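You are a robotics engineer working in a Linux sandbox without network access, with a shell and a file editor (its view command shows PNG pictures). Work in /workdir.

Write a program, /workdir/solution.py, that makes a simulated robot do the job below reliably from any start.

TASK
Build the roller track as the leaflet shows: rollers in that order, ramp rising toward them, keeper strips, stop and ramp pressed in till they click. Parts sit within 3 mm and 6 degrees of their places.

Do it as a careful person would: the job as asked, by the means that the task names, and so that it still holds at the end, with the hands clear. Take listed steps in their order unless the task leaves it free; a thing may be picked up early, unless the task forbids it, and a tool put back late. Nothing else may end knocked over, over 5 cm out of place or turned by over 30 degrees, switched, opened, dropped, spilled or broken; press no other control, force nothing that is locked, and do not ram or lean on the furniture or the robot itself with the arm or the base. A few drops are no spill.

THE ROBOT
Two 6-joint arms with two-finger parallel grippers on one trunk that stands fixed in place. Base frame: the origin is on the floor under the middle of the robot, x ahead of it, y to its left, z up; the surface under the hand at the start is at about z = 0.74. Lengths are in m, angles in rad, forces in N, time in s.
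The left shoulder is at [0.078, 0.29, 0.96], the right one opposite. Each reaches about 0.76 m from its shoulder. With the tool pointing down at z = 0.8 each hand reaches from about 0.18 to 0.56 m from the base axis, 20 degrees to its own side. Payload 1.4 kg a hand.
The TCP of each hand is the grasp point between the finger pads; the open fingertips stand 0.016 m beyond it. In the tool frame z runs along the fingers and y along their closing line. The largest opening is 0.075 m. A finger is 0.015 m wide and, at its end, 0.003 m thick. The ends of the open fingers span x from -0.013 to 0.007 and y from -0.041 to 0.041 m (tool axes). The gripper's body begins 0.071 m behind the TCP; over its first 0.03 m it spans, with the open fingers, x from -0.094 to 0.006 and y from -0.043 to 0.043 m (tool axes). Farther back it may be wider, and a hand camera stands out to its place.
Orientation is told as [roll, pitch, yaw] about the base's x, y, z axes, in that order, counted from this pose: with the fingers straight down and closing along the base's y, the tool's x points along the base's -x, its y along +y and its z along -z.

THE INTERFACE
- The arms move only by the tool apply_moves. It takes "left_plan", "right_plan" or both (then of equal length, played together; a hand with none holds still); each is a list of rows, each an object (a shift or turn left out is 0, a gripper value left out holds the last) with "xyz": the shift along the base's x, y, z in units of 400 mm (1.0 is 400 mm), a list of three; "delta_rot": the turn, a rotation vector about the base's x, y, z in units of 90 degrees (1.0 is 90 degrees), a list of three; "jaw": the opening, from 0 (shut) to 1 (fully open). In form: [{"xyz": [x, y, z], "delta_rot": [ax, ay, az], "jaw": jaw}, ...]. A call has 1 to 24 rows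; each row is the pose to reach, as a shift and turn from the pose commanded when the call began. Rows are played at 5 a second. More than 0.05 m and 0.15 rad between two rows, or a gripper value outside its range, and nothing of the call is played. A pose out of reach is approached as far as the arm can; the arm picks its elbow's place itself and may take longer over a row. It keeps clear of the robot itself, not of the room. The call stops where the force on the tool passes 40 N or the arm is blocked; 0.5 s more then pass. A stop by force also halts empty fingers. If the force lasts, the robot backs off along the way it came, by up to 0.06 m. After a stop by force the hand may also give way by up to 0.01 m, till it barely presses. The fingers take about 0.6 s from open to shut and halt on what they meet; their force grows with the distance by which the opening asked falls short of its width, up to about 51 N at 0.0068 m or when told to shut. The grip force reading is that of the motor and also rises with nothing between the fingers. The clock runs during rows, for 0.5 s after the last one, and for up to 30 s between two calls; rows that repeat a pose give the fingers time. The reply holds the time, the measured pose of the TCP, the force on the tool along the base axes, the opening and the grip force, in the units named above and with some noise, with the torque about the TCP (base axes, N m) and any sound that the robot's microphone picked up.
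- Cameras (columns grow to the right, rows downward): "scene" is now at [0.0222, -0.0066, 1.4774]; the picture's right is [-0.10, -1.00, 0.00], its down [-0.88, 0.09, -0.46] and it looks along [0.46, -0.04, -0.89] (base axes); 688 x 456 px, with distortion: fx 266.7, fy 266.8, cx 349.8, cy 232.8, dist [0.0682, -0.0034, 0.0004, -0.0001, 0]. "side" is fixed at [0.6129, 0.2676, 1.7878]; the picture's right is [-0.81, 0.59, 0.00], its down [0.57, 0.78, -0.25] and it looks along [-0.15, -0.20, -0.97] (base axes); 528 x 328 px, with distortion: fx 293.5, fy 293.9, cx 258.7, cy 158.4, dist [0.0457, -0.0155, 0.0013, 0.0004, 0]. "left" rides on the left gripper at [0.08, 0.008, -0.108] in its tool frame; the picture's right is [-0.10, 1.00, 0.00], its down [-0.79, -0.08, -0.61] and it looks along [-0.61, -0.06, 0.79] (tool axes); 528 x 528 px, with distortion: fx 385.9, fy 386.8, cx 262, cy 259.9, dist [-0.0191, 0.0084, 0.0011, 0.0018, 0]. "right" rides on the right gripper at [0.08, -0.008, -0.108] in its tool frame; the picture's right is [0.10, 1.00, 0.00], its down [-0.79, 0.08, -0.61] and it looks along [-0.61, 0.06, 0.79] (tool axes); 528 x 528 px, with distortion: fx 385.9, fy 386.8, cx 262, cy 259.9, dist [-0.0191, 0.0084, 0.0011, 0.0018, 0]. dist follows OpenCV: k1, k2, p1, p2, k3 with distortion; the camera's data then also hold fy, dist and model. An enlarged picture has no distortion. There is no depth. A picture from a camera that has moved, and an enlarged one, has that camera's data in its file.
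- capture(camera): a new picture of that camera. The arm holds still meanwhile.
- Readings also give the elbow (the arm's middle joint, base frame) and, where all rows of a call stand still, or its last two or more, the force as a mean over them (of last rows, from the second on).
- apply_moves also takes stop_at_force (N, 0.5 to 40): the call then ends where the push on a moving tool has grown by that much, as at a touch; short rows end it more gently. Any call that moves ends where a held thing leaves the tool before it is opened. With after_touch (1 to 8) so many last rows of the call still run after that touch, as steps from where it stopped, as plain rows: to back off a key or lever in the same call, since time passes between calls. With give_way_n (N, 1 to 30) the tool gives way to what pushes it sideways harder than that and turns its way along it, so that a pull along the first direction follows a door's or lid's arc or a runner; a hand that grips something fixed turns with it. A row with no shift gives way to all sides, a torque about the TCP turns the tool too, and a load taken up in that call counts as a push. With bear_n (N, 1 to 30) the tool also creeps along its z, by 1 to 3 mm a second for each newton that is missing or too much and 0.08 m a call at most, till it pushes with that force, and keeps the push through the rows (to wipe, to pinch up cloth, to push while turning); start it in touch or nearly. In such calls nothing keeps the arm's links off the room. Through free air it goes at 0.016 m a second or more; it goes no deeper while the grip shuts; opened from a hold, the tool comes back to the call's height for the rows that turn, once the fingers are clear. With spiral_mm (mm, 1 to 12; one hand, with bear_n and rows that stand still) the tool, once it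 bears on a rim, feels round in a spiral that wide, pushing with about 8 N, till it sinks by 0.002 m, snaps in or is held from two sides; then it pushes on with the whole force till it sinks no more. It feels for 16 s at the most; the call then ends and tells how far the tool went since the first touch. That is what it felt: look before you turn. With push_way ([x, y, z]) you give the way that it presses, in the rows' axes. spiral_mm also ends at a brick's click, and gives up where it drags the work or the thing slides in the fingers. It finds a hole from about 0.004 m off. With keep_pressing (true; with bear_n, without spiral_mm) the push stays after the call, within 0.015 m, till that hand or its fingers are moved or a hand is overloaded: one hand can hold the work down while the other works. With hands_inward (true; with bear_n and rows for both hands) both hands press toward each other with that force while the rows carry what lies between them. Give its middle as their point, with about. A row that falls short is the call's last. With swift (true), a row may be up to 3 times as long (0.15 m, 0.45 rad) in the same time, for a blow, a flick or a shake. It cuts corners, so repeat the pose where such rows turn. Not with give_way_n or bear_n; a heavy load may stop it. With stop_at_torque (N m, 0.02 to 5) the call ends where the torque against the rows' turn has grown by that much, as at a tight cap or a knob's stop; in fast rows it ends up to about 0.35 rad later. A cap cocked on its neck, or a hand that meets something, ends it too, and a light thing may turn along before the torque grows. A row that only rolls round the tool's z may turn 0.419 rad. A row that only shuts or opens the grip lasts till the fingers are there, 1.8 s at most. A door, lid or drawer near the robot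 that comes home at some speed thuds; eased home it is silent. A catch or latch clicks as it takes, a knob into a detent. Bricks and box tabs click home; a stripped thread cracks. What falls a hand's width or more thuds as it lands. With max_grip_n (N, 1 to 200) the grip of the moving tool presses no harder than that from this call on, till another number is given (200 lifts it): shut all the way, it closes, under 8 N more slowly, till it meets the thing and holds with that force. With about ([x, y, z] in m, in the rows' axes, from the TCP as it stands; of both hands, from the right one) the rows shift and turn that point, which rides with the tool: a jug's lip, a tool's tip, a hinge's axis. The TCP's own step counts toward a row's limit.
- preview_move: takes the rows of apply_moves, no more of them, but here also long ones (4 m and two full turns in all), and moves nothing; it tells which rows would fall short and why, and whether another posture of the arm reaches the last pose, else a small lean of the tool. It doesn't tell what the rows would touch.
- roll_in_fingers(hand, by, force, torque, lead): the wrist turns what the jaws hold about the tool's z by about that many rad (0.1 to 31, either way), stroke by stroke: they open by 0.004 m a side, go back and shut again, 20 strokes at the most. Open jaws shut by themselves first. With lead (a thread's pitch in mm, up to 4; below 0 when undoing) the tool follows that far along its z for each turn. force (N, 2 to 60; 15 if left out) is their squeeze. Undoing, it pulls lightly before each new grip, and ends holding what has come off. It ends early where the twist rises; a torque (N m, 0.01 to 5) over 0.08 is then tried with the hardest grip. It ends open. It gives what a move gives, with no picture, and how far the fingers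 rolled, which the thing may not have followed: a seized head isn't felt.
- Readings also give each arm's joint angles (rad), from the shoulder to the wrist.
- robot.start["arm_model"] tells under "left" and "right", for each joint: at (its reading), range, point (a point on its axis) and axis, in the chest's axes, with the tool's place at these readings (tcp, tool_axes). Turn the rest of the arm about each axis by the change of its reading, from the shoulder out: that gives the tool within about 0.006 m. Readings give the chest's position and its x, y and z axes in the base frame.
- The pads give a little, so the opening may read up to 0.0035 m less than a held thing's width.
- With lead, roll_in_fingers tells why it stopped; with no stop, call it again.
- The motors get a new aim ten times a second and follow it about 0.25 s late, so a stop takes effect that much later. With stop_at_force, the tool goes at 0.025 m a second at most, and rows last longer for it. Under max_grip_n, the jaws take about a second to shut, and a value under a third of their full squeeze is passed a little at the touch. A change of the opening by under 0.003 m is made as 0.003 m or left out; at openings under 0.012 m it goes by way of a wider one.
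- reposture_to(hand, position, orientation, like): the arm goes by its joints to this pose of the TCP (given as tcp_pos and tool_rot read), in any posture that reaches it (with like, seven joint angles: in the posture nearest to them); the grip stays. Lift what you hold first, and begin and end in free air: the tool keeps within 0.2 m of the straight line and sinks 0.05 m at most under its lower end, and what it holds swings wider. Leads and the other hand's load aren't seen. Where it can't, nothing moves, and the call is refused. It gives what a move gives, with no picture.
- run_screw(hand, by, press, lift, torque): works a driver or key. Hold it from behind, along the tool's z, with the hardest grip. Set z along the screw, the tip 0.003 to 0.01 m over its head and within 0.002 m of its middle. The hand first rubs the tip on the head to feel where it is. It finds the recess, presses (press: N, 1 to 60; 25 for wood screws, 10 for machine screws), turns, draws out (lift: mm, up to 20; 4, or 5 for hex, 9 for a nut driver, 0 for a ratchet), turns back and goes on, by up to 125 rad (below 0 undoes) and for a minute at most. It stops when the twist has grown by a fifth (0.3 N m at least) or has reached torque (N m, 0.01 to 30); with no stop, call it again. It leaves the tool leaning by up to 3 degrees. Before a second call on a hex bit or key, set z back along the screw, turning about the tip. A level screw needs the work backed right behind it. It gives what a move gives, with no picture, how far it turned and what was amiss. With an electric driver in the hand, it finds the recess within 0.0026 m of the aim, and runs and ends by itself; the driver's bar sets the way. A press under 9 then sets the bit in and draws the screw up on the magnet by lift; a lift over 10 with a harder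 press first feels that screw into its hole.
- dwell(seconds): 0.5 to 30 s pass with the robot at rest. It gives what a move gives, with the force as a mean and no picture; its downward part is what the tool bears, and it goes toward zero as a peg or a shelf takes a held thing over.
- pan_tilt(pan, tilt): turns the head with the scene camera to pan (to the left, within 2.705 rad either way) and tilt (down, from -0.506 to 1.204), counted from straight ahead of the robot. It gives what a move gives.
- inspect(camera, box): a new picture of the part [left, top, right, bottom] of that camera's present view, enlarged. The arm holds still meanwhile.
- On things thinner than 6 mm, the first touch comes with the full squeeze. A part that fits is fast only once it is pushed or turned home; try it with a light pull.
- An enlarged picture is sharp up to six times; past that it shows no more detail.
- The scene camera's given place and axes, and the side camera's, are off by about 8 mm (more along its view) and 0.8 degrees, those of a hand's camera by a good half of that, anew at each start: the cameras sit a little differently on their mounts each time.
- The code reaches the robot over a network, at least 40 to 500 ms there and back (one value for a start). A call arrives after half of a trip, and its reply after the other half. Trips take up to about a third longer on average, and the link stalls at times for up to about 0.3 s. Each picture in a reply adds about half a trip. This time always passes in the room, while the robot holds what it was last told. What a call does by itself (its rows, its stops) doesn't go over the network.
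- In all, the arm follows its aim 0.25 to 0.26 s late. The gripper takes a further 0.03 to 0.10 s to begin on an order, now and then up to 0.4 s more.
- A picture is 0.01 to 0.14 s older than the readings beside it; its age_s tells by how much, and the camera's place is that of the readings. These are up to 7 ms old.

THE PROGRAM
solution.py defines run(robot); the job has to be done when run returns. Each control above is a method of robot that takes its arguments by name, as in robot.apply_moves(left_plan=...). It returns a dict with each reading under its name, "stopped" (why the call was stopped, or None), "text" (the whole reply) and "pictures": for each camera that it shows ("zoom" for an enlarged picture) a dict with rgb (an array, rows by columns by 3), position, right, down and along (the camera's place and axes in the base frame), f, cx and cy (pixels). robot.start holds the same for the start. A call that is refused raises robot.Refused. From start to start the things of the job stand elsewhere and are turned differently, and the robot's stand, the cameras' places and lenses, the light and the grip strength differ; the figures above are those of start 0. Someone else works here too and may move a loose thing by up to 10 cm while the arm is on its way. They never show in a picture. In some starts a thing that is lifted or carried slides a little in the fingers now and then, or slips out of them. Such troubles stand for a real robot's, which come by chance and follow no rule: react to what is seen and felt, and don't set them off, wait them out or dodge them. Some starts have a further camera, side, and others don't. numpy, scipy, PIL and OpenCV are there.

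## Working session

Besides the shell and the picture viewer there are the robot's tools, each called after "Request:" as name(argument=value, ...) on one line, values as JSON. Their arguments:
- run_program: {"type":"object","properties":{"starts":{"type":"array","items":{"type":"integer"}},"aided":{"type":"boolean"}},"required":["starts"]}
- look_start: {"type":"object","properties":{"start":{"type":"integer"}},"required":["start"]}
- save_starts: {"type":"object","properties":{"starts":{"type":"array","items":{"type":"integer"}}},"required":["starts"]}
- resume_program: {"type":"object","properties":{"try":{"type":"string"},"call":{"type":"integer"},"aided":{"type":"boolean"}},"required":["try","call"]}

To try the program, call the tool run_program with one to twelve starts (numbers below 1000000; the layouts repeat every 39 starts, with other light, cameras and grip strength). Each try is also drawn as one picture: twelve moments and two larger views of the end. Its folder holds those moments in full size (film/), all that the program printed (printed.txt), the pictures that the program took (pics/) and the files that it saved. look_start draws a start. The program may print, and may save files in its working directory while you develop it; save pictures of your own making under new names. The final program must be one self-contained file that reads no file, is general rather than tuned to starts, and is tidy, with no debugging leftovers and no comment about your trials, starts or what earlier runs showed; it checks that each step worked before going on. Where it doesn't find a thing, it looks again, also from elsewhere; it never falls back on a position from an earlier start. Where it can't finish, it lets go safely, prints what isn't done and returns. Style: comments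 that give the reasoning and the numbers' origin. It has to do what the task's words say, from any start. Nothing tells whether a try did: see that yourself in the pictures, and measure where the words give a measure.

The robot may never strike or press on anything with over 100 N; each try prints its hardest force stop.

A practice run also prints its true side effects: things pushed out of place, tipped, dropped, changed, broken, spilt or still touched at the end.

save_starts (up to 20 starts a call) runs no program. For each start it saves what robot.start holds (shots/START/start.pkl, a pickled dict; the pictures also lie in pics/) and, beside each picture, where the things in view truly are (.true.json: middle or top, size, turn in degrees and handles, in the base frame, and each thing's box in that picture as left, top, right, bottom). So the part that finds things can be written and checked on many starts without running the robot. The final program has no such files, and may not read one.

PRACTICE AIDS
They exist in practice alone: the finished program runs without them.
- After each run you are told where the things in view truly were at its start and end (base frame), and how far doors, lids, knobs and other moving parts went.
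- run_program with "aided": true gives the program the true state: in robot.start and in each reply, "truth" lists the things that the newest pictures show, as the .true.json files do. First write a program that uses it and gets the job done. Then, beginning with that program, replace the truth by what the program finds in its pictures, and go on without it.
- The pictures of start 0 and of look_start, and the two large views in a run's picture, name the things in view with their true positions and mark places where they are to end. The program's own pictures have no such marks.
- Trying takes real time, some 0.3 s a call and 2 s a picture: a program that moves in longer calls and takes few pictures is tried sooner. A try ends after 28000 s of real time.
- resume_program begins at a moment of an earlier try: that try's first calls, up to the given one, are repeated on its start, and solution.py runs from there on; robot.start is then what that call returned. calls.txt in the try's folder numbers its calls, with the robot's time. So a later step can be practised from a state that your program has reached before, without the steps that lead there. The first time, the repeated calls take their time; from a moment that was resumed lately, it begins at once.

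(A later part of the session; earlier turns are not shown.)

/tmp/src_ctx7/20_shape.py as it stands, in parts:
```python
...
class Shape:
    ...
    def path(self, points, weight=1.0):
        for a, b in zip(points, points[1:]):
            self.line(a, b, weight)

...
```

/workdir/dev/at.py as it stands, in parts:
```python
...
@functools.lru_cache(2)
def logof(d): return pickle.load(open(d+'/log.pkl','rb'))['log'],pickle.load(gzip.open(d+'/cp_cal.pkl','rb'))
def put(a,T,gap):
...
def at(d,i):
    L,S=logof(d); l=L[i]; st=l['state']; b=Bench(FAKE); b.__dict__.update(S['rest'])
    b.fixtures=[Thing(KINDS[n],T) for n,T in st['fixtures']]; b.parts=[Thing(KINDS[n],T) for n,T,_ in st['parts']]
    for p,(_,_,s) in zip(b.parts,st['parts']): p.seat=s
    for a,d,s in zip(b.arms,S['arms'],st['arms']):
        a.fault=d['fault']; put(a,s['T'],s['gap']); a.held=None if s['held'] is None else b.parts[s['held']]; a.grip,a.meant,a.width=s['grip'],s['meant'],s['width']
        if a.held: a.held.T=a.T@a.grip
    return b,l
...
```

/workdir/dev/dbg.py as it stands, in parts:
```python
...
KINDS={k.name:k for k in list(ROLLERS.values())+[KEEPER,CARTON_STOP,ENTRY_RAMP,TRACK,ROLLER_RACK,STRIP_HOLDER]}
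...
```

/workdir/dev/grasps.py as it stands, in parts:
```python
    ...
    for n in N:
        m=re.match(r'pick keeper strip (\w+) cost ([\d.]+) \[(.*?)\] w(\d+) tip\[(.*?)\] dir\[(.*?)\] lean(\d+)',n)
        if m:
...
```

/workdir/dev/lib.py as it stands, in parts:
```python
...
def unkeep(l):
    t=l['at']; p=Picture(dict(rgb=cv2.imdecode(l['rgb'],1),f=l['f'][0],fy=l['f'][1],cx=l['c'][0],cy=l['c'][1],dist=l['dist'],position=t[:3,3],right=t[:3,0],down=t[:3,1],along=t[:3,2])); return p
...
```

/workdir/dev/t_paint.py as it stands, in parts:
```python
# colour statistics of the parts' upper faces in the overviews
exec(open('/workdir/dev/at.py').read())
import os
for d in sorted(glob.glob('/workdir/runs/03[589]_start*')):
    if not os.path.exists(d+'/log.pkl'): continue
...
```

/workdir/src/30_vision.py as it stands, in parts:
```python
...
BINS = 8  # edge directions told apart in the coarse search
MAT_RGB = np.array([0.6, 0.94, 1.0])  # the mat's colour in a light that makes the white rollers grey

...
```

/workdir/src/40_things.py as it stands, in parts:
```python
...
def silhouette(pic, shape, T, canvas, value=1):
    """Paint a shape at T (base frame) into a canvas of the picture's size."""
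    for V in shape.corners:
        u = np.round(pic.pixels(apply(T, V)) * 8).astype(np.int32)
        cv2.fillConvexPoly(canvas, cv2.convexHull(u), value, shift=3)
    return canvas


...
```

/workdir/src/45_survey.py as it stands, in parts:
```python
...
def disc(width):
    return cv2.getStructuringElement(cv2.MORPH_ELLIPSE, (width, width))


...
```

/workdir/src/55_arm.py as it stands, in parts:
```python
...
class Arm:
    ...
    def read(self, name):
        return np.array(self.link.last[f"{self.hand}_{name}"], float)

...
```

```bash
cd /workdir; cat > /tmp/a.py <<'E'
exec(open('/workdir/dev/at.py').read())
import os
R={}
for d in sorted(glob.glob('/workdir/runs/03[589]_start*')+glob.glob('/workdir/runs/040_start*')):
    if not os.path.exists(d+'/log.pkl'): continue
    L=pickle.load(open(d+'/log.pkl','rb'))['log']; views=[l for l in L if l['tag']=='view']
    out=d[-11:].replace('_start',' ').ljust(7); acc={}
    for l in views[1:5]:
        v=unkeep(l); st=l['state']
        rgb = cv2.GaussianBlur(v.rgb, (0, 0), 1.0).astype(np.float32)
        h, s0, vv = cv2.split(cv2.cvtColor(rgb, cv2.COLOR_RGB2HSV))
        mat = (h > 130) & (h < 210) & (s0 > 0.17) & (s0 < 0.6) & (vv > 40)
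        med=np.median(rgb[mat], axis=0)
        for name in ('stop','keeper strip','white roller'):
            m=np.zeros(s0.shape,np.uint8)
            for n,T,_ in st['parts']:
                if n==name: silhouette(v,KINDS[n].shape,T,m)
            m=(cv2.erode(m,disc(7))>0)&(vv>240)
            acc.setdefault(name,[]).append(np.c_[rgb[m],h[m],s0[m]])
        if l is views[1]:
            paper=(s0<.3)&(vv>120); paper[110:]=0; pap=np.median(rgb[paper],axis=0)
    out+=' mat %s paper %s'%(med.astype(int),pap.astype(int))
    for n,a in acc.items():
        a=np.vstack(a)
        if len(a)>100: out+=' | %s n%5d h%3.0f-%3.0f s%.2f'%(n[:2],len(a),*np.percentile(a[:,3],[5,95]),np.percentile(a[:,4],95 if n[0]=='w' else 5))
    print(out)
E
python3 /tmp/a.py
```

```text
035 10  mat [ 74 107 102] paper [237 223 202] | st n 7333 h 47- 49 s0.73 | ke n58066 h 23- 24 s0.79 | wh n17318 h 23- 42 s0.81
035 11  mat [ 72 102  89] paper [232 213 178] | st n 6102 h 47- 48 s0.76 | ke n55363 h 23- 24 s0.82 | wh n14106 h 42- 45 s0.21
035 13  mat [ 82 123 126] paper [243 242 232] | st n 8416 h 52- 55 s0.68 | ke n48307 h 24- 26 s0.68 | wh n21684 h  0-180 s0.06
035 14  mat [71 99 90] paper [217 204 179]
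035 15  mat [ 73 102  92] paper [237 219 189] | st n 7421 h 46- 48 s0.75 | ke n78487 h 22- 23 s0.82 | wh n18032 h 38- 44 s0.21
035 17  mat [ 71 106 103] paper [222 216 200]
035 36  mat [57 92 95] paper [194 194 189]
/035 4  mat [ 76 109 106] paper [237 220 198] | st n 8399 h 47- 50 s0.69 | ke n65115 h 21- 24 s0.64 | wh n20689 h 23- 43 s0.78
/035 5  mat [ 72 102  95] paper [227 214 190] | st n 3198 h 49- 49 s0.73 | ke n 3833 h 23- 24 s0.80 | wh n 7170 h 44- 50 s0.12
/035 6  mat [ 84 123 119] paper [245 236 217] | st n 8611 h 50- 54 s0.58 | ke n70129 h 24- 26 s0.73 | wh n20314 h 43- 55 s0.11
/035 7  mat [ 97 145 153] paper [241 245 245] | st n 8684 h 55- 59 s0.49 | ke n70294 h 26- 28 s0.57 | wh n23130 h165-195 s0.03
/035 9  mat [53 78 72] paper [177 171 158]
/038 1  mat [66 99 93] paper [217 205 182]
038 12  mat [71 98 90] paper [220 205 180]
038 16  mat [ 73 109 105] paper [241 235 216] | st n 6135 h 49- 50 s0.80 | ke n60169 h 23- 25 s0.80 | wh n17924 h 46- 60 s0.11
038 18  mat [ 86 126 129] paper [254 254 247] | st n 7910 h 53- 60 s0.56 | ke n95498 h 20- 27 s0.70 | wh n23810 h  0-240 s0.08
038 19  mat [ 75 111 110] paper [226 220 203] | ke n 1558 h 24- 25 s0.72 | wh n10238 h 65- 90 s0.05
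/038 2  mat [ 70 103 103] paper [232 217 204] | st n 6486 h 48- 48 s0.80 | ke n59864 h 20- 23 s0.67 | wh n15795 h 22- 35 s0.81
038 20  mat [ 74 108 100] paper [218 211 185]
038 21  mat [ 71 103 101] paper [238 223 205] | st n 7088 h 47- 49 s0.72 | ke n69464 h 22- 23 s0.79 | wh n16702 h 33- 37 s0.13
038 23  mat [ 84 128 127] paper [241 242 233] | st n 7331 h 54- 56 s0.57 | ke n70540 h 26- 28 s0.61 | wh n18813 h 72-150 s0.04
/038 3  mat [63 94 96] paper [208 198 187]
/038 8  mat [ 70 105 105] paper [230 222 206] | st n 7058 h 50- 52 s0.63 | ke n25326 h 22- 25 s0.69 | wh n12286 h 41- 48 s0.08
/039 0  mat [ 72 104  98] paper [232 217 192] | st n 6432 h 48- 50 s0.67 | ke n49325 h 22- 24 s0.76 | wh n13765 h 23- 44 s0.75
039 22  mat [65 98 96] paper [216 209 193]
039 24  mat [ 70 107 105] paper [227 221 202] | st n 5876 h 51- 52 s0.83 | ke n37054 h 24- 25 s0.81 | wh n10645 h 56- 70 s0.07
039 26  mat [ 69 103  99] paper [231 224 205] | st n 4422 h 50- 51 s0.71 | ke n 5931 h 24- 24 s0.79 | wh n 3162 h 47- 56 s0.09
039 27  mat [ 93 127 119] paper [250 237 220] | st n 2100 h 30- 47 s0.07 | ke n69132 h 23- 26 s0.54 | wh n21511 h 36- 51 s0.14
039 28  mat [ 74 111 118] paper [231 223 216] | st n 7626 h 49- 51 s0.75 | ke n74551 h 19- 24 s0.57 | wh n18200 h 22- 60 s0.73
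039 29  mat [ 87 117 110] paper [242 226 204] | st n 8041 h 48- 50 s0.59 | ke n65402 h 22- 24 s0.73 | wh n19987 h 35- 39 s0.16
039 30  mat [ 89 126 118] paper [242 239 221] | st n 7913 h 52- 56 s0.61 | ke n60704 h 25- 26 s0.70 | wh n19314 h 54- 90 s0.08
039 31  mat [ 78 108 103] paper [241 231 216] | st n 6738 h 48- 50 s0.77 | ke n52961 h 22- 24 s0.73 | wh n18431 h 24- 43 s0.72
039 32  mat [ 83 125 119] paper [251 254 240] | st n 8819 h 53- 58 s0.60 | ke n87986 h 25- 27 s0.73 | wh n22999 h  0- 80 s0.09
040 12  mat [71 99 91] paper [220 205 180]
040 21  mat [ 71 103 101] paper [238 223 206] | st n 6994 h 47- 48 s0.72 | ke n61427 h 22- 23 s0.77 | wh n17328 h 22- 37 s0.77
040 23  mat [ 84 129 127] paper [241 242 233] | st n 7339 h 54- 56 s0.57 | ke n64222 h 26- 28 s0.67 | wh n19272 h 66-150 s0.04
040 33  mat [63 91 85] paper [227 217 196]
040 34  mat [117 160 152] paper [254 254 245] | st n 8459 h 58- 61 s0.30 | ke n93614 h 29- 31 s0.47 | wh n25293 h  0-240 s0.10
040 35  mat [ 84 124 121] paper [238 235 224] | st n 7980 h 52- 55 s0.65 | ke n70310 h 24- 26 s0.55 | wh n18890 h 26-140 s0.69
040 36  mat [56 90 94] paper [193 194 189]
040 38  mat [107 152 145] paper [254 254 246] | st n 8651 h 57- 60 s0.47 | ke n85500 h 27- 31 s0.50 | wh n23522 h  0-240 s0.11
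/040 7  mat [ 97 145 154] paper [241 245 245] | st n 8687 h 55- 59 s0.48 | ke n70716 h 26- 28 s0.56 | wh n22630 h165-195 s0.03
/040 9  mat [54 78 72] paper [177 171 158]
```

```bash
cd /workdir; cat src/55_arm.py src/75_sight.py
```

```text
# ---------------------------------------------------------------- an arm

# The hand cameras as the pictures' data place them on the tool.
MOUNTS = {"left": pose(rot([-0.4963, -0.5476, 1.6021]), [0.08, 0.0077, -0.107]),
          "right": pose(rot([-0.5335, -0.4839, 1.4159]), [0.08, -0.0079, -0.1075])}
# What may be off between readings and truth, as standard deviations: the shoulder's place and
# turn, the joints' zeros, their give under load (rad per N m, about GIVE), the camera's mount.
GIVE = np.array([0, 0.001, 0.002, 0.01, 0.015, 0.005])
ARM_DOUBT = np.r_[np.array([12, 8, 6]) * MM, np.array([0.8, 1.2, 0.8]) * DEG, np.array([0.7, 1.3, 1.3, 3.5, 2, 2.5]) * DEG,
                  0.5 * GIVE + 0.0007, np.array([2.3, 2.3, 5.4]) * MM, [0.45 * DEG] * 3]
LAG = np.array([0.005, 0.012, 0.010, 0.007, 0.007, 0.007])  # rad by which friction holds each joint back
STIFFNESS = np.array([78, 76, 72, 13, 10, 10])  # N m for each rad between aim and reading, from the force readings
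RUN_UP = 0.025  # a fine move ends by sinking this far
ROUND_TIP = np.array([[0.02, 0, TIP], [-0.02, 0, TIP], [0, 0.02, TIP], [0, -0.02, TIP]])


class Trouble(Exception):
    """A step didn't go as planned."""


class Link:
    """The robot, and its newest readings."""

    def __init__(self, robot):
        self.robot, self.last = robot, robot.start
        self.snaps = self.pops = 0  # how many parts were heard going home, and coming out again

    def call(self, control, **arguments):
        try:
            self.last = getattr(self.robot, control)(**arguments)
        except self.robot.Refused as refusal:
            raise Trouble(refusal) from refusal
        heard = " ".join(line for line in self.last["text"].splitlines() if "heard" in line)
        self.snaps += heard.count("snap") + heard.count("click")
        self.pops += heard.count("pop")
        return self.last

    def picture(self, camera, rows=None):
        data = self.robot.capture(camera=camera)["pictures"][camera]
        return Picture({**data, "rgb": data["rgb"][:rows]})

    def enlarged(self, camera, part):
        return Picture(self.robot.inspect(camera=camera, box=[int(b) for b in part])["pictures"]["zoom"])


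class Arm:
    """Poses named T are true ones, in the frame of the survey; q and aim are as the robot counts them."""

    def __init__(self, link, hand):
        self.link, self.hand = link, hand
        self.aim = self.reading
        self.fault = np.zeros(len(ARM_DOUBT))
        self.doubt = np.diag(ARM_DOUBT ** 2)
        self.lag, self.side, self.runs = LAG.copy(), np.ones(6), 0  # of the approaches at the present place
        self.retreat = None  # while the hand is at the other one: its way out, and the fingers' opening for that
        self.shunned = []  # poses at which something went wrong
        self.adrift = False  # a stop has reset the aim, to a pose that is only roughly known
        self.shoulder = shift(0.06, 0.3 * SIDE[hand], 0.96)
        self.held = self.width = None  # the part in the fingers, and its width there
        self.grip = self.meant = None  # its pose in the tool's frame: as last seen, and as it was meant

    def read(self, name):
        return np.array(self.link.last[f"{self.hand}_{name}"], float)

    @property
    def reading(self):
        roll, pitch, yaw = self.read("tool_rot")
        return pose(rot_z(yaw) @ rot_y(pitch) @ rot_x(roll) @ DOWN, self.read("tcp_pos"))

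    @property
    def q(self):
        return joint_angles(self.hand, self.reading)[0]

    @property
    def gap(self):
        return float(self.read("finger_gap"))

    @property
    def base(self):
        return self.shoulder @ motion(self.fault[:6]) @ inv(self.shoulder)

    @property
    def mount(self):
        return MOUNTS[self.hand] @ motion(self.fault[18:])

    @property
    def T(self):
        return self.tool_at(self.q)

    def bend(self, q):
        """By how much the links' angles differ from the motors'."""
        return self.fault[6:12] + (GIVE + self.fault[12:18]) * gravity_torques(self.hand, q)

    def tool_at(self, q):
        return self.base @ chain(self.hand, q + self.bend(q))[0]

    def angles_for(self, T):
        links = joint_angles(self.hand, inv(self.base) @ T)[0]
        return links - self.bend(links - self.bend(links))

    def leeway(self, T, gap=FULL_GAP):
        """How far (rad) the poses T (..., 4, 4) keep the arm from its joints' ends, from full stretch
        and from the robot's body; 0.1 m counts as 1 rad there."""
        shape, T = T.shape[:-2], T.reshape(-1, 4, 4)
        links, slack = joint_angles(self.hand, inv(self.base) @ T)
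        q = links - self.bend(np.array([0, 1.0, 1.0, 0.9, 1.57, 0]))
        straight = np.minimum(q[:, 2], links[:, 2]) - np.arctan2(0.06, 0.245) - WORKING_BEND
        leeway = np.minimum(np.minimum(q - Q_LOW, Q_HIGH - q).min(1), np.where(straight > 0, straight, 4 * (slack - 0.008)))
        # The body must be clear of the hand where it truly is, and where the robot takes it to be.
        i = np.flatnonzero((T[:, 0, 3] < 0.4) & (leeway > -0.2))
        if len(i):
            rooms = [body_room(self.hand, at, q[i], np.broadcast_to(gap, len(T))[i]) for at in (T[i], tool_poses(self.hand, q[i]))]
            leeway[i] = np.minimum(leeway[i], 10 * (np.minimum(rooms[0] + 0.004, rooms[1]) - 0.003))
        return leeway.reshape(shape)

    def camera_slopes(self, q):
        """The camera's pose, and its small motions (own frame) by each fault and by each joint."""
        T, P, A = chain(self.hand, q + self.bend(q))
        camera = T @ self.mount
        joints = adjoint(inv(camera)) @ np.vstack([np.cross(P, A).T, A.T])
        camera = self.base @ camera
        base = adjoint(inv(camera) @ self.base @ self.shoulder)
        return camera, np.hstack([base, joints, joints * gravity_torques(self.hand, q), np.eye(6)]), joints

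    def look(self, rows=None):
        """A picture of the hand's camera, placed by the arm's model."""
        pic = self.link.picture(self.hand, rows)
        pic.at = self.T @ self.mount
        return pic

    def within_reach(self, T):
        """The pose near T that keeps each joint off its ends; a row out of reach would cut the call short."""
        return chain(self.hand, np.clip(joint_angles(self.hand, T)[0], Q_LOW + 0.02, Q_HIGH - 0.02))[0]

    def play(self, aims, jaw=None, may_stop=False, **options):
        """Goes through the aims, with rows put in where two lie too far apart for one step."""
        aims, rows = [self.within_reach(T) for T in aims], []
        for a, b in zip([self.aim] + aims, aims):
            far, turn = apart(a, b)
            n = int(max(far / 0.04, turn / 0.13)) + 1
            rows += [self.within_reach(blend(a, b, (i + 1) / n)) for i in range(n)]
        while rows:
            now, rows = rows[:20], rows[20:]
            plan = [{"xyz": list((T - self.aim)[:3, 3] / 0.4),
                     "delta_rot": list(log_rot(T[:3, :3] @ self.aim[:3, :3].T) / (np.pi / 2))} for T in now]
            if jaw is not None:
                for row in plan:
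                    row["jaw"] = float(np.clip(jaw / FULL_GAP, 0, 1))
            reply = self.link.call("apply_moves", **{self.hand + "_plan": plan}, **options)
            self.aim = now[-1]
            if reply["stopped"] or "out of reach" in reply["text"]:
                self.aim, self.adrift = self.reading, True
                if not may_stop:
                    raise Trouble(reply["stopped"] or "a pose is out of reach")
                break
            if self.eased_off():
                note("   eased off")
                self.aim, self.adrift = self.reading, True
                break

    def eased_off(self):
        """An overloaded arm eases off without a word. Its aim is then not the one that its load bends it away from."""
        T, points, axes = chain(self.hand, self.q)
        loads = np.cross(axes, T[:3, 3] - points) @ self.read("ft_force") + axes @ self.read("torque")
        unbent = chain(self.hand, self.q - loads / STIFFNESS)[0]
        note("   aim", np.round((self.aim - unbent)[:3, 3] * 1e3), "%.0f" % (apart(T, unbent)[0] * 1e3)) if apart(self.aim, unbent)[0] > 0.012 or apart(T, unbent)[0] > 0.05 else 0
        return apart(self.aim, unbent)[0] > 0.025 + 0.3 * apart(T, unbent)[0]

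    def regain_aim(self):
        """Rows count from the commanded pose, which a stop leaves unknown; this control sets it outright."""
        here = self.reading
        self.link.call("reposture_to", hand=self.hand, position=list(self.read("tcp_pos")),
                       orientation=list(self.read("tool_rot")), like=list(self.read("joint angles")))
        note(" regained", mmdeg(inv(here) @ self.reading))
        self.aim, self.adrift = here, False

    def aim_for(self, T, lead=0.0):
        return chain(self.hand, self.angles_for(T) + lead)[0]

    def fingers(self, gap, **options):
        self.play([self.aim] * 2, gap, **options)

    def nudge(self, d, steps=1, **options):
        """A straight move from the present aim."""
        self.play([moved(self.aim, np.multiply(d, (i + 1) / steps)) for i in range(steps)], **options)

    def way_to(self, goal, bulge):
        """Poses from here to the goal: the wrist swings round the shoulder, and its joints turn evenly."""
        ends = [inv(self.base) @ T for T in (self.T, goal)]
        wrists = [apply(T, -WRIST_TO_TCP) - self.shoulder[:3, 3] for T in ends]
        a, b = [np.r_[norm(w[:2]), heading(w), w[2], joint_angles(self.hand, T)[0]] for w, T in zip(wrists, ends)]
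        n = int(max((apart(*ends)[0] + 2 * bulge) / 0.025, np.abs(b - a).max() / 0.08)) + 1
        way = []
        for t in np.linspace(0, 1, n + 1):
            out, swing, high, *q = a + (b - a) * t
            R, more = chain(self.hand, q)[0][:3, :3], bulge * np.sin(np.pi * t) ** 0.6
            wrist = self.shoulder[:3, 3] + rot_z(swing) @ [out + more, 0, high + more / 2]
            way.append(self.base @ pose(R, wrist + R @ WRIST_TO_TCP))
        return way

    def travel(self, goal, terrain, clear=0.015, jaw=None):
        """Goes to the goal, no higher than keeps the hand and its load clear of everything."""
        gap = self.gap if jaw is None else jaw
        points = hand_points(max(self.gap, gap))[::2]
        # Reach permitting, there is room for a moving hand to sag by 12 mm, and for its load to swing by 17 degrees.
        sag = np.full(len(points), 0.012)
        if self.held:
            load = apply(self.grip, self.held.kind.skin[::3])
            points, sag = np.vstack([points, load]), np.r_[sag, 0.012 + 0.3 * np.linalg.norm(load, axis=1)]
        ways, clear = [], clear + 0.01 * self.adrift
        for share, bulge in product((1, 0.5, 0), (0, 0.04, 0.08, 0.13)):
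            way = self.way_to(goal, bulge)
            lifts = [terrain.shortfall(apply(T, points) - np.outer(share * sag, UP)) + clear for T in way]
            heights = np.array(way)[:, 2, 3] + np.maximum(lifts, 0)
            heights = np.max([np.pad(heights, 2, "edge")[k:k + len(way)] for k in range(5)], axis=0)
            heights = np.minimum(np.maximum.accumulate(heights), np.maximum.accumulate(heights[::-1])[::-1])
            way = [moved(T, (z - T[2, 3]) * UP) for T, z in zip(way, heights)]
            leeway = self.leeway(np.array(way[1:]), gap)
            cost = np.maximum(0.1 - leeway, 0).sum() + bulge + 1.5 * (1 - share) + 100 * (leeway.min() < -0.15)
            ways.append((cost, way, share))
            if leeway.min() > 0.1:
                break
        cost, way, share = min(ways, key=lambda w: w[0])
        if share < 1: note("   low travel", share, "%.2f" % cost)
        if cost > 100:
            raise Trouble("no way within reach")
        # The arm cuts corners, so it rests a row at the top of the lift and before sinking.
        aims = [self.aim_for(T) for T in way[:1] + way + way[-1:] + [goal]]
        self.lag, self.runs = np.clip(0.5 * (self.lag + LAG), 0, 2 * LAG), 0
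        self.play(aims[:2])
        self.play(aims[2:], jaw)

    def miss(self, T, points, back=UP):
        """How far the worst of these points of the tool is off; along `back` it matters less."""
        miss = apply(T, points) - apply(self.T, points)
        return float(np.linalg.norm(miss - 0.6 * np.outer(miss @ back, back), axis=1).max())

    def approach(self, T, back=UP, run=RUN_UP):
        """Friction and play leave each joint on the side it came from. So every joint comes from
        a set side, and the last stretch is straight, against `back`."""
        q, before = self.angles_for(T), self.angles_for(moved(T, run * back))
        self.side = np.where(q - before < -0.002, -1, 1)
        swing = before - self.side * np.maximum(4 * LAG - np.abs(q - before), 0)
        way = [before, swing, swing, (swing + before) / 2, before]
        way += [self.angles_for(moved(T, d * back)) for d in np.linspace(run, 0, int(run / 0.006) + 1)[1:]] + [q]
        self.play([chain(self.hand, a + self.side * self.lag)[0] for a in way])

    def learn(self, T):
        """Takes in what the last approach missed. The arm lands 0.4 mm off by chance, so the misses are averaged."""
        if self.adrift:
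            self.aim, self.adrift = chain(self.hand, self.q + self.side * self.lag)[0], False
        else:
            self.runs += 1
            self.lag = self.lag + self.side * (self.angles_for(T) - self.q) / min(self.runs + 0.4, 4)

    def settle(self, T, within=0.001, points=ROUND_TIP, back=UP, tries=5):
        """Brings these points of the tool to where they lie with the tool at T."""
        for attempt in range(tries + self.adrift):
            self.approach(T, back)
            done = self.miss(T, points, back) < within * (1 + 0.15 * attempt) and not self.adrift
            self.learn(T)
            if done:
                break
        note("  settle", self.hand, attempt, np.round((T - self.T)[:3, 3] * 1e3, 1), "%.2f" % (apart(T, self.T)[1] / DEG))
        if apart(T, self.T)[0] > 0.018:
            raise Trouble("the hand doesn't get to its place")

    def trace(self, way, **options):
        """Goes on from the first of these poses, which the arm has approached, through the others.
        A joint that turns back has to take up its friction from the other side."""
        q = np.array([self.angles_for(T) for T in way])
        leads = self.side * (self.lag - 1.6 * LAG * (self.side * np.diff(q, axis=0) < 0))
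        aims = [chain(self.hand, a)[0] for a in q[1:] + leads]
        self.play(aims + aims[-1:], **options)

    def glide(self, start, end, step=0.006, **options):
        n = int(apart(start, end)[0] / step) + 1
        self.trace([blend(start, end, i / n) for i in range(n + 1)], **options)

    def bear(self, q, forces):
        """With the fingertips resting on something at the joint angles q, presses with these forces in turn.
        A plain lower aim would push sideways too, since the joints aren't equally soft."""
        T, points, axes = chain(self.hand, q)
        levers = np.cross(axes, apply(T, TIP * UP) - points)
        torques = np.array(forces) @ levers.T
        angles = q + torques * (1 / STIFFNESS + GIVE) + np.clip(torques / STIFFNESS, -LAG, LAG)
        self.play([chain(self.hand, a)[0] for a in [*angles, angles[-1]]], may_stop=True)


# ---------------------------------------------------------------- close looks with a hand's camera

def other_stances(part, within):
    """The other ways to lie that would cover the same patch of mat, to within that much."""
    kind, T = part.kind, part.T
    level = T[:3, np.argmin(np.abs(T[2, :3]))]
    frame = pose(rot_z(heading(level)), part.middle)
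    P = apply(inv(frame) @ T, part.shape.hull)
    found = [T]
    for rest in kind.rests:
        for quarter in range(4):
            R = pose(rot_z(quarter * np.pi / 2)) @ rest
            S = frame @ shift(*(P.min(0) + P.max(0))[:2] / 2, P[:, 2].min()) @ R
            alike = np.abs(np.ptp(apply(R, part.shape.hull), axis=0) - np.ptp(P, axis=0))[:2].max() < within
            if alike and all(apart(S, other @ twin)[1] > 30 * DEG for other in found for twin in kind.twins):
                found.append(S)
    return [] if kind.round else found[1:]


class Sight:
    """A picture of a hand's camera, and what can be measured in it."""

    def __init__(self, bench, arm):
        self.bench, self.arm, self.pic = bench, arm, arm.look()
        self.tool = arm.T
        other = bench.other(arm)
        self.hands = [own_hand(arm), (make_gripper(other.gap), inv(self.pic.at) @ other.T, 3 * MM)]

    def hiders(self, *without):
        things = self.bench.things + [self.arm.held] * (self.arm.held is not None)
        return self.hands + hiders_in(self.pic, [t for t in things if t not in without])

    def spill(self, part, T):
        """The share of the part's colour round it that it leaves unexplained; that shows up a fit on the wrong edges."""
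        paint = part.kind.paints[0]
        if paint in ("white", "black"):  # too much else has these
            return 0.0
        own, others = np.zeros((2, *self.pic.rgb.shape[:2]), np.uint8)
        for t in self.bench.things:
            if t is not part and paint in t.kind.paints:
                silhouette(self.pic, t.shape, t.T, others)
        far = cv2.distanceTransform(1 - silhouette(self.pic, part.shape, T, own), cv2.DIST_L2, 3)
        far = far[self.pic.paint(paint) & (cv2.dilate(others, disc(13)) == 0) & (far < 25)]
        return (far > 3.5).sum() / max(len(far), 1)  # px; blur spreads colour that far

    def fit(self, part, T, spread):
        """The part's pose near T, and how well that explains the picture."""
        pic, hiders, best = self.pic, self.hiders(part), (T, -1.0)
        for xi in search(pic, part.shape, inv(pic.at) @ T, spread, hiders, 4):
            fit = refine(pic, part.shape, inv(pic.at) @ T, spread, xi, hiders)
            # From near by the edges tell more than the colour, which the hand's shadow changes.
            score = fit.share * (0.3 + 0.7 * painted(pic, part.kind, fit.T, hiders)[0]) - 0.002 * fit.strain
            score = score * min(1.0, fit.seen / 150) - self.spill(part, pic.at @ fit.T)
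            best = max(best, (pic.at @ fit.T, score), key=lambda f: f[1])
        return best

    def near(self, part, T, shifts, turns):
        """A fit whose leeway is given in mm and degrees; for a strip along it, across it and upward."""
        axes = rot_z(heading(T[:3, 0])) if part.kind is KEEPER else np.eye(3)
        return self.fit(part, T, play(part.kind, T, np.multiply(shifts, MM), np.multiply(turns, DEG), axes))

    def loose(self, part):
        """Sets a lying part's pose right; tells whether it was found."""
        # Each fit with the lead that it needs over the plainest one.
        fits = [(self.near(part, T, (3, 3, 0.9), (1.5, 1.5, 3)), 0.04 * (T is not part.T))
                for T in [part.T] + other_stances(part, 0.013)]
        if part.kind is KEEPER:  # slid along its length, it matches all but its ends
            fits.append((self.near(part, part.T, (25, 2, 0.9), (1.5, 0.7, 1.5)), 0.04))
        cradled = part.kind.round and any(map(part.lies_at, cradles(self.bench.fixtures)))
        if max(score for (_, score), _ in fits) < (0.45 if cradled else 0.7):  # a cradle shades and hides a roller
            fits.append((self.near(part, part.T, (7, 7, 6), (8, 8, 8)), 0.1))
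        if part.kind.round and not cradled:
            others = [t for t in self.bench.things if t is not part]
            fits += [(self.near(part, grounded(part.kind, pose(R, part.middle), self.bench.eye[:3, 3], others)[0], (4, 4, 3), 9), 0.1)
                     for R in TUMBLES if max(score for (_, score), _ in fits) < 0.7]
        (T, score), _ = max(fits, key=lambda f: f[0][1] - f[1])
        if part.kind is KEEPER and abs(T[2, 2]) < 0.5:  # its roll shows poorly, so the plain one is preferred
            roll = np.arcsin(KEEPER.rests[1][2, 2]) - np.arcsin(T[2, 2])
            flat = T @ pose(None, part.kind.middle) @ pose(rot_x(-roll * np.sign(T[2, 1]))) @ pose(None, -part.kind.middle)
            fits.append((self.near(part, flat, (3, 3, 0.9), (0.3, 0.7, 1.5)), -0.08))
            (T, score), _ = max(fits, key=lambda f: f[0][1] - f[1])
        note(" loose", part.kind.name, np.round([f[0][1] for f in fits[:5]], 2), "%.2f" % score, mmdeg(T @ inv(part.T) @ pose(None, part.middle))[3:], np.round((apply(T, part.kind.middle) - part.middle) * 1e3, 1), "up %.1f" % (np.arcsin(T[2, 2]) / DEG))
        keep("loose", self.pic, self.arm, items=[(part.kind.name, T)])
        if score > 0.4:
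            part.T = upright(T) if part.kind.round else T
        return score > 0.4

    def sits(self, part, seat):
        """Whether a part lies in its seat, the right way round; it may still stand a little proud."""
        there = Thing(part.kind, self.bench.channel.T @ (shift(*seat[:3, 3]) if part.kind.round else seat))
        fits = [self.near(part, T, (1.2, 1.2, 1), (1, 1, 0.7)) for T in [there.T] + other_stances(there, 0.003)]
        note(" sits", part.kind.name, np.round([f[1] for f in fits], 2), mmdeg(inv(there.T) @ fits[0][0]))
        keep("sits", self.pic, self.arm, items=[(part.kind.name, fits[0][0])])
        return there.lies_at(fits[0][0]) and fits[0][1] > max(0.45, max(score for _, score in fits) - 0.06)

    def offered(self, part):
        """The same for a part in the other hand. Its distance is better known from the arms than from the picture."""
        T, score = self.fit(part, part.T, play(part.kind, part.T, [0.002, 0.002, 0.0005], 1.5 * DEG, self.tool[:3, :3]))
        note(" offered %.2f" % score, mmdeg(pose(self.tool[:3, :3].T) @ shift(*-part.middle) @ T @ inv(part.T) @ pose(self.tool[:3, :3], part.middle)))
        keep("offered", self.pic, self.arm, items=[(part.kind.name, T)])
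        if score > 0.3:
            part.T = T
        return score > 0.3

    def in_fingers(self, grip, shifts, turns, roll):
        """A fit of the held part whose leeway is given in mm and degrees, in the tool's axes."""
        part, T, pivot = self.arm.held, self.tool @ grip, apply(self.tool, [0, 0, 0.01])
        spread = play(part.kind, T, np.multiply(shifts, MM), np.multiply(turns, DEG), self.tool[:3, :3], pivot)
        return self.fit(part, T, np.c_[spread, play(part.kind, T, 0, roll * DEG, T[:3, :3], pivot)[:, 3]])

    def held(self):
        """Measures how the part sits in the fingers. It can slide and swing between the pads; only a strip
        can also roll out of their plane."""
        arm, part, pad = self.arm, self.arm.held, shift(0, 0, 0.01)
        slid = arm.grip @ inv(arm.meant)
        last = pose(rot_y(log_rot(slid[:3, :3])[1]), slid[:3, 3] * [1, 0, 1]) @ arm.meant
        tight, slipped = ((1.2, 0.15, 1), (0.2, 0.8, 0.2)), ((8, 0.2, 4), (0.3, 10, 0.3))
        # Each guess with its leeway, and the lead that it needs over the plainest one. A small part shows
        # its swing poorly, so the grip that was meant stands unless the picture is clearly against it.
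        guesses, roll, poor = [(arm.meant, tight, 0), (last, tight, 0.05), (last, slipped, 0.13)], 0, 0.45
        if part.kind is KEEPER:
            grips, roll, poor = [last], 4 * (abs(last[1, 1]) < 0.7), 0.65  # it rolls if held by its edges
            if not roll and arm.gap > arm.width - 0.0005:  # flat, the pads would give 1 mm
                head = shift(0, 0, 0.035)
                grips, roll = [last @ head @ pose(rot_x(a * DEG)) @ inv(head) for a in (-10, 10)], 3
            guesses = [(grip, *rest) for rest in ((((1.5, 0.15, 1), (0.2, 2, 0.2)), 0), (slipped, 0.04)) for grip in grips]
        fits = [(self.in_fingers(grip, *leeway, roll), lead) for grip, leeway, lead in guesses]
        if max(score for (_, score), _ in fits) < poor:
            fits.append((self.in_fingers(arm.grip, (4, 2, 4), (10, 8, 8), roll), guesses[-1][2] + 0.04))
        (T, score), _ = max(fits, key=lambda f: f[0][1] - f[1])
        T = T if score > 0.33 else None
        note(" held", "%.2f" % score, "gap %.1f" % (arm.gap * 1e3), T is not None and mmdeg(inv(pad) @ inv(self.tool) @ T @ inv(arm.grip) @ pad))
        keep("held", self.pic, self.arm, items=[(part.kind.name, T if T is not None else self.tool @ arm.grip)])
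        if T is not None:
            arm.grip = inv(self.tool) @ T
        part.T = self.tool @ arm.grip
        return T is not None

    def channel(self, seat):
        """Where a seat in the channel lies as this arm sees it, or None; the channel's pose follows."""
        channel = self.bench.channel
        T, shape, hiders = channel.T, self.bench.assembly, self.hiders(channel, *self.bench.seated)
        fits = []
        # Its long edges fit even when it has been pushed along them, so a wider search gets its say too.
        for shifts, yaw, lead in (((2, 2, 1), 0.5, 0.0), ((13, 4, 1), 1.2, 0.06)):
            spread = play(TRACK, T, np.multiply(shifts, MM), np.array([0.3, 0.3, yaw]) * DEG, T[:3, :3], (T @ seat)[:3, 3])
            fit = fit_shape(self.pic, shape, inv(self.pic.at) @ T, spread, hiders)
            fits.append((self.pic.at @ fit.T, fit.share - 0.002 * fit.strain - lead))
        T, score = max(fits, key=lambda f: f[1])
        note(" channel", "%.2f" % score, mmdeg(inv(channel.T @ shift(*seat[:3, 3])) @ T @ shift(*seat[:3, 3])))
        LOG[-1].setdefault("items", []).append(("channel", T))
        # The notches are all alike, so only a small shift can be told from here.
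        if score < 0.44 or apart(T @ seat, channel.T @ seat)[0] > 0.012:
            return None
        R, p = rot_z(heading(T[:3, 0])), (T @ seat)[:3, 3]
        self.bench.move_channel(pose(R, [*(p - R @ seat[:3, 3])[:2], TABLE]))
        return T @ seat
```

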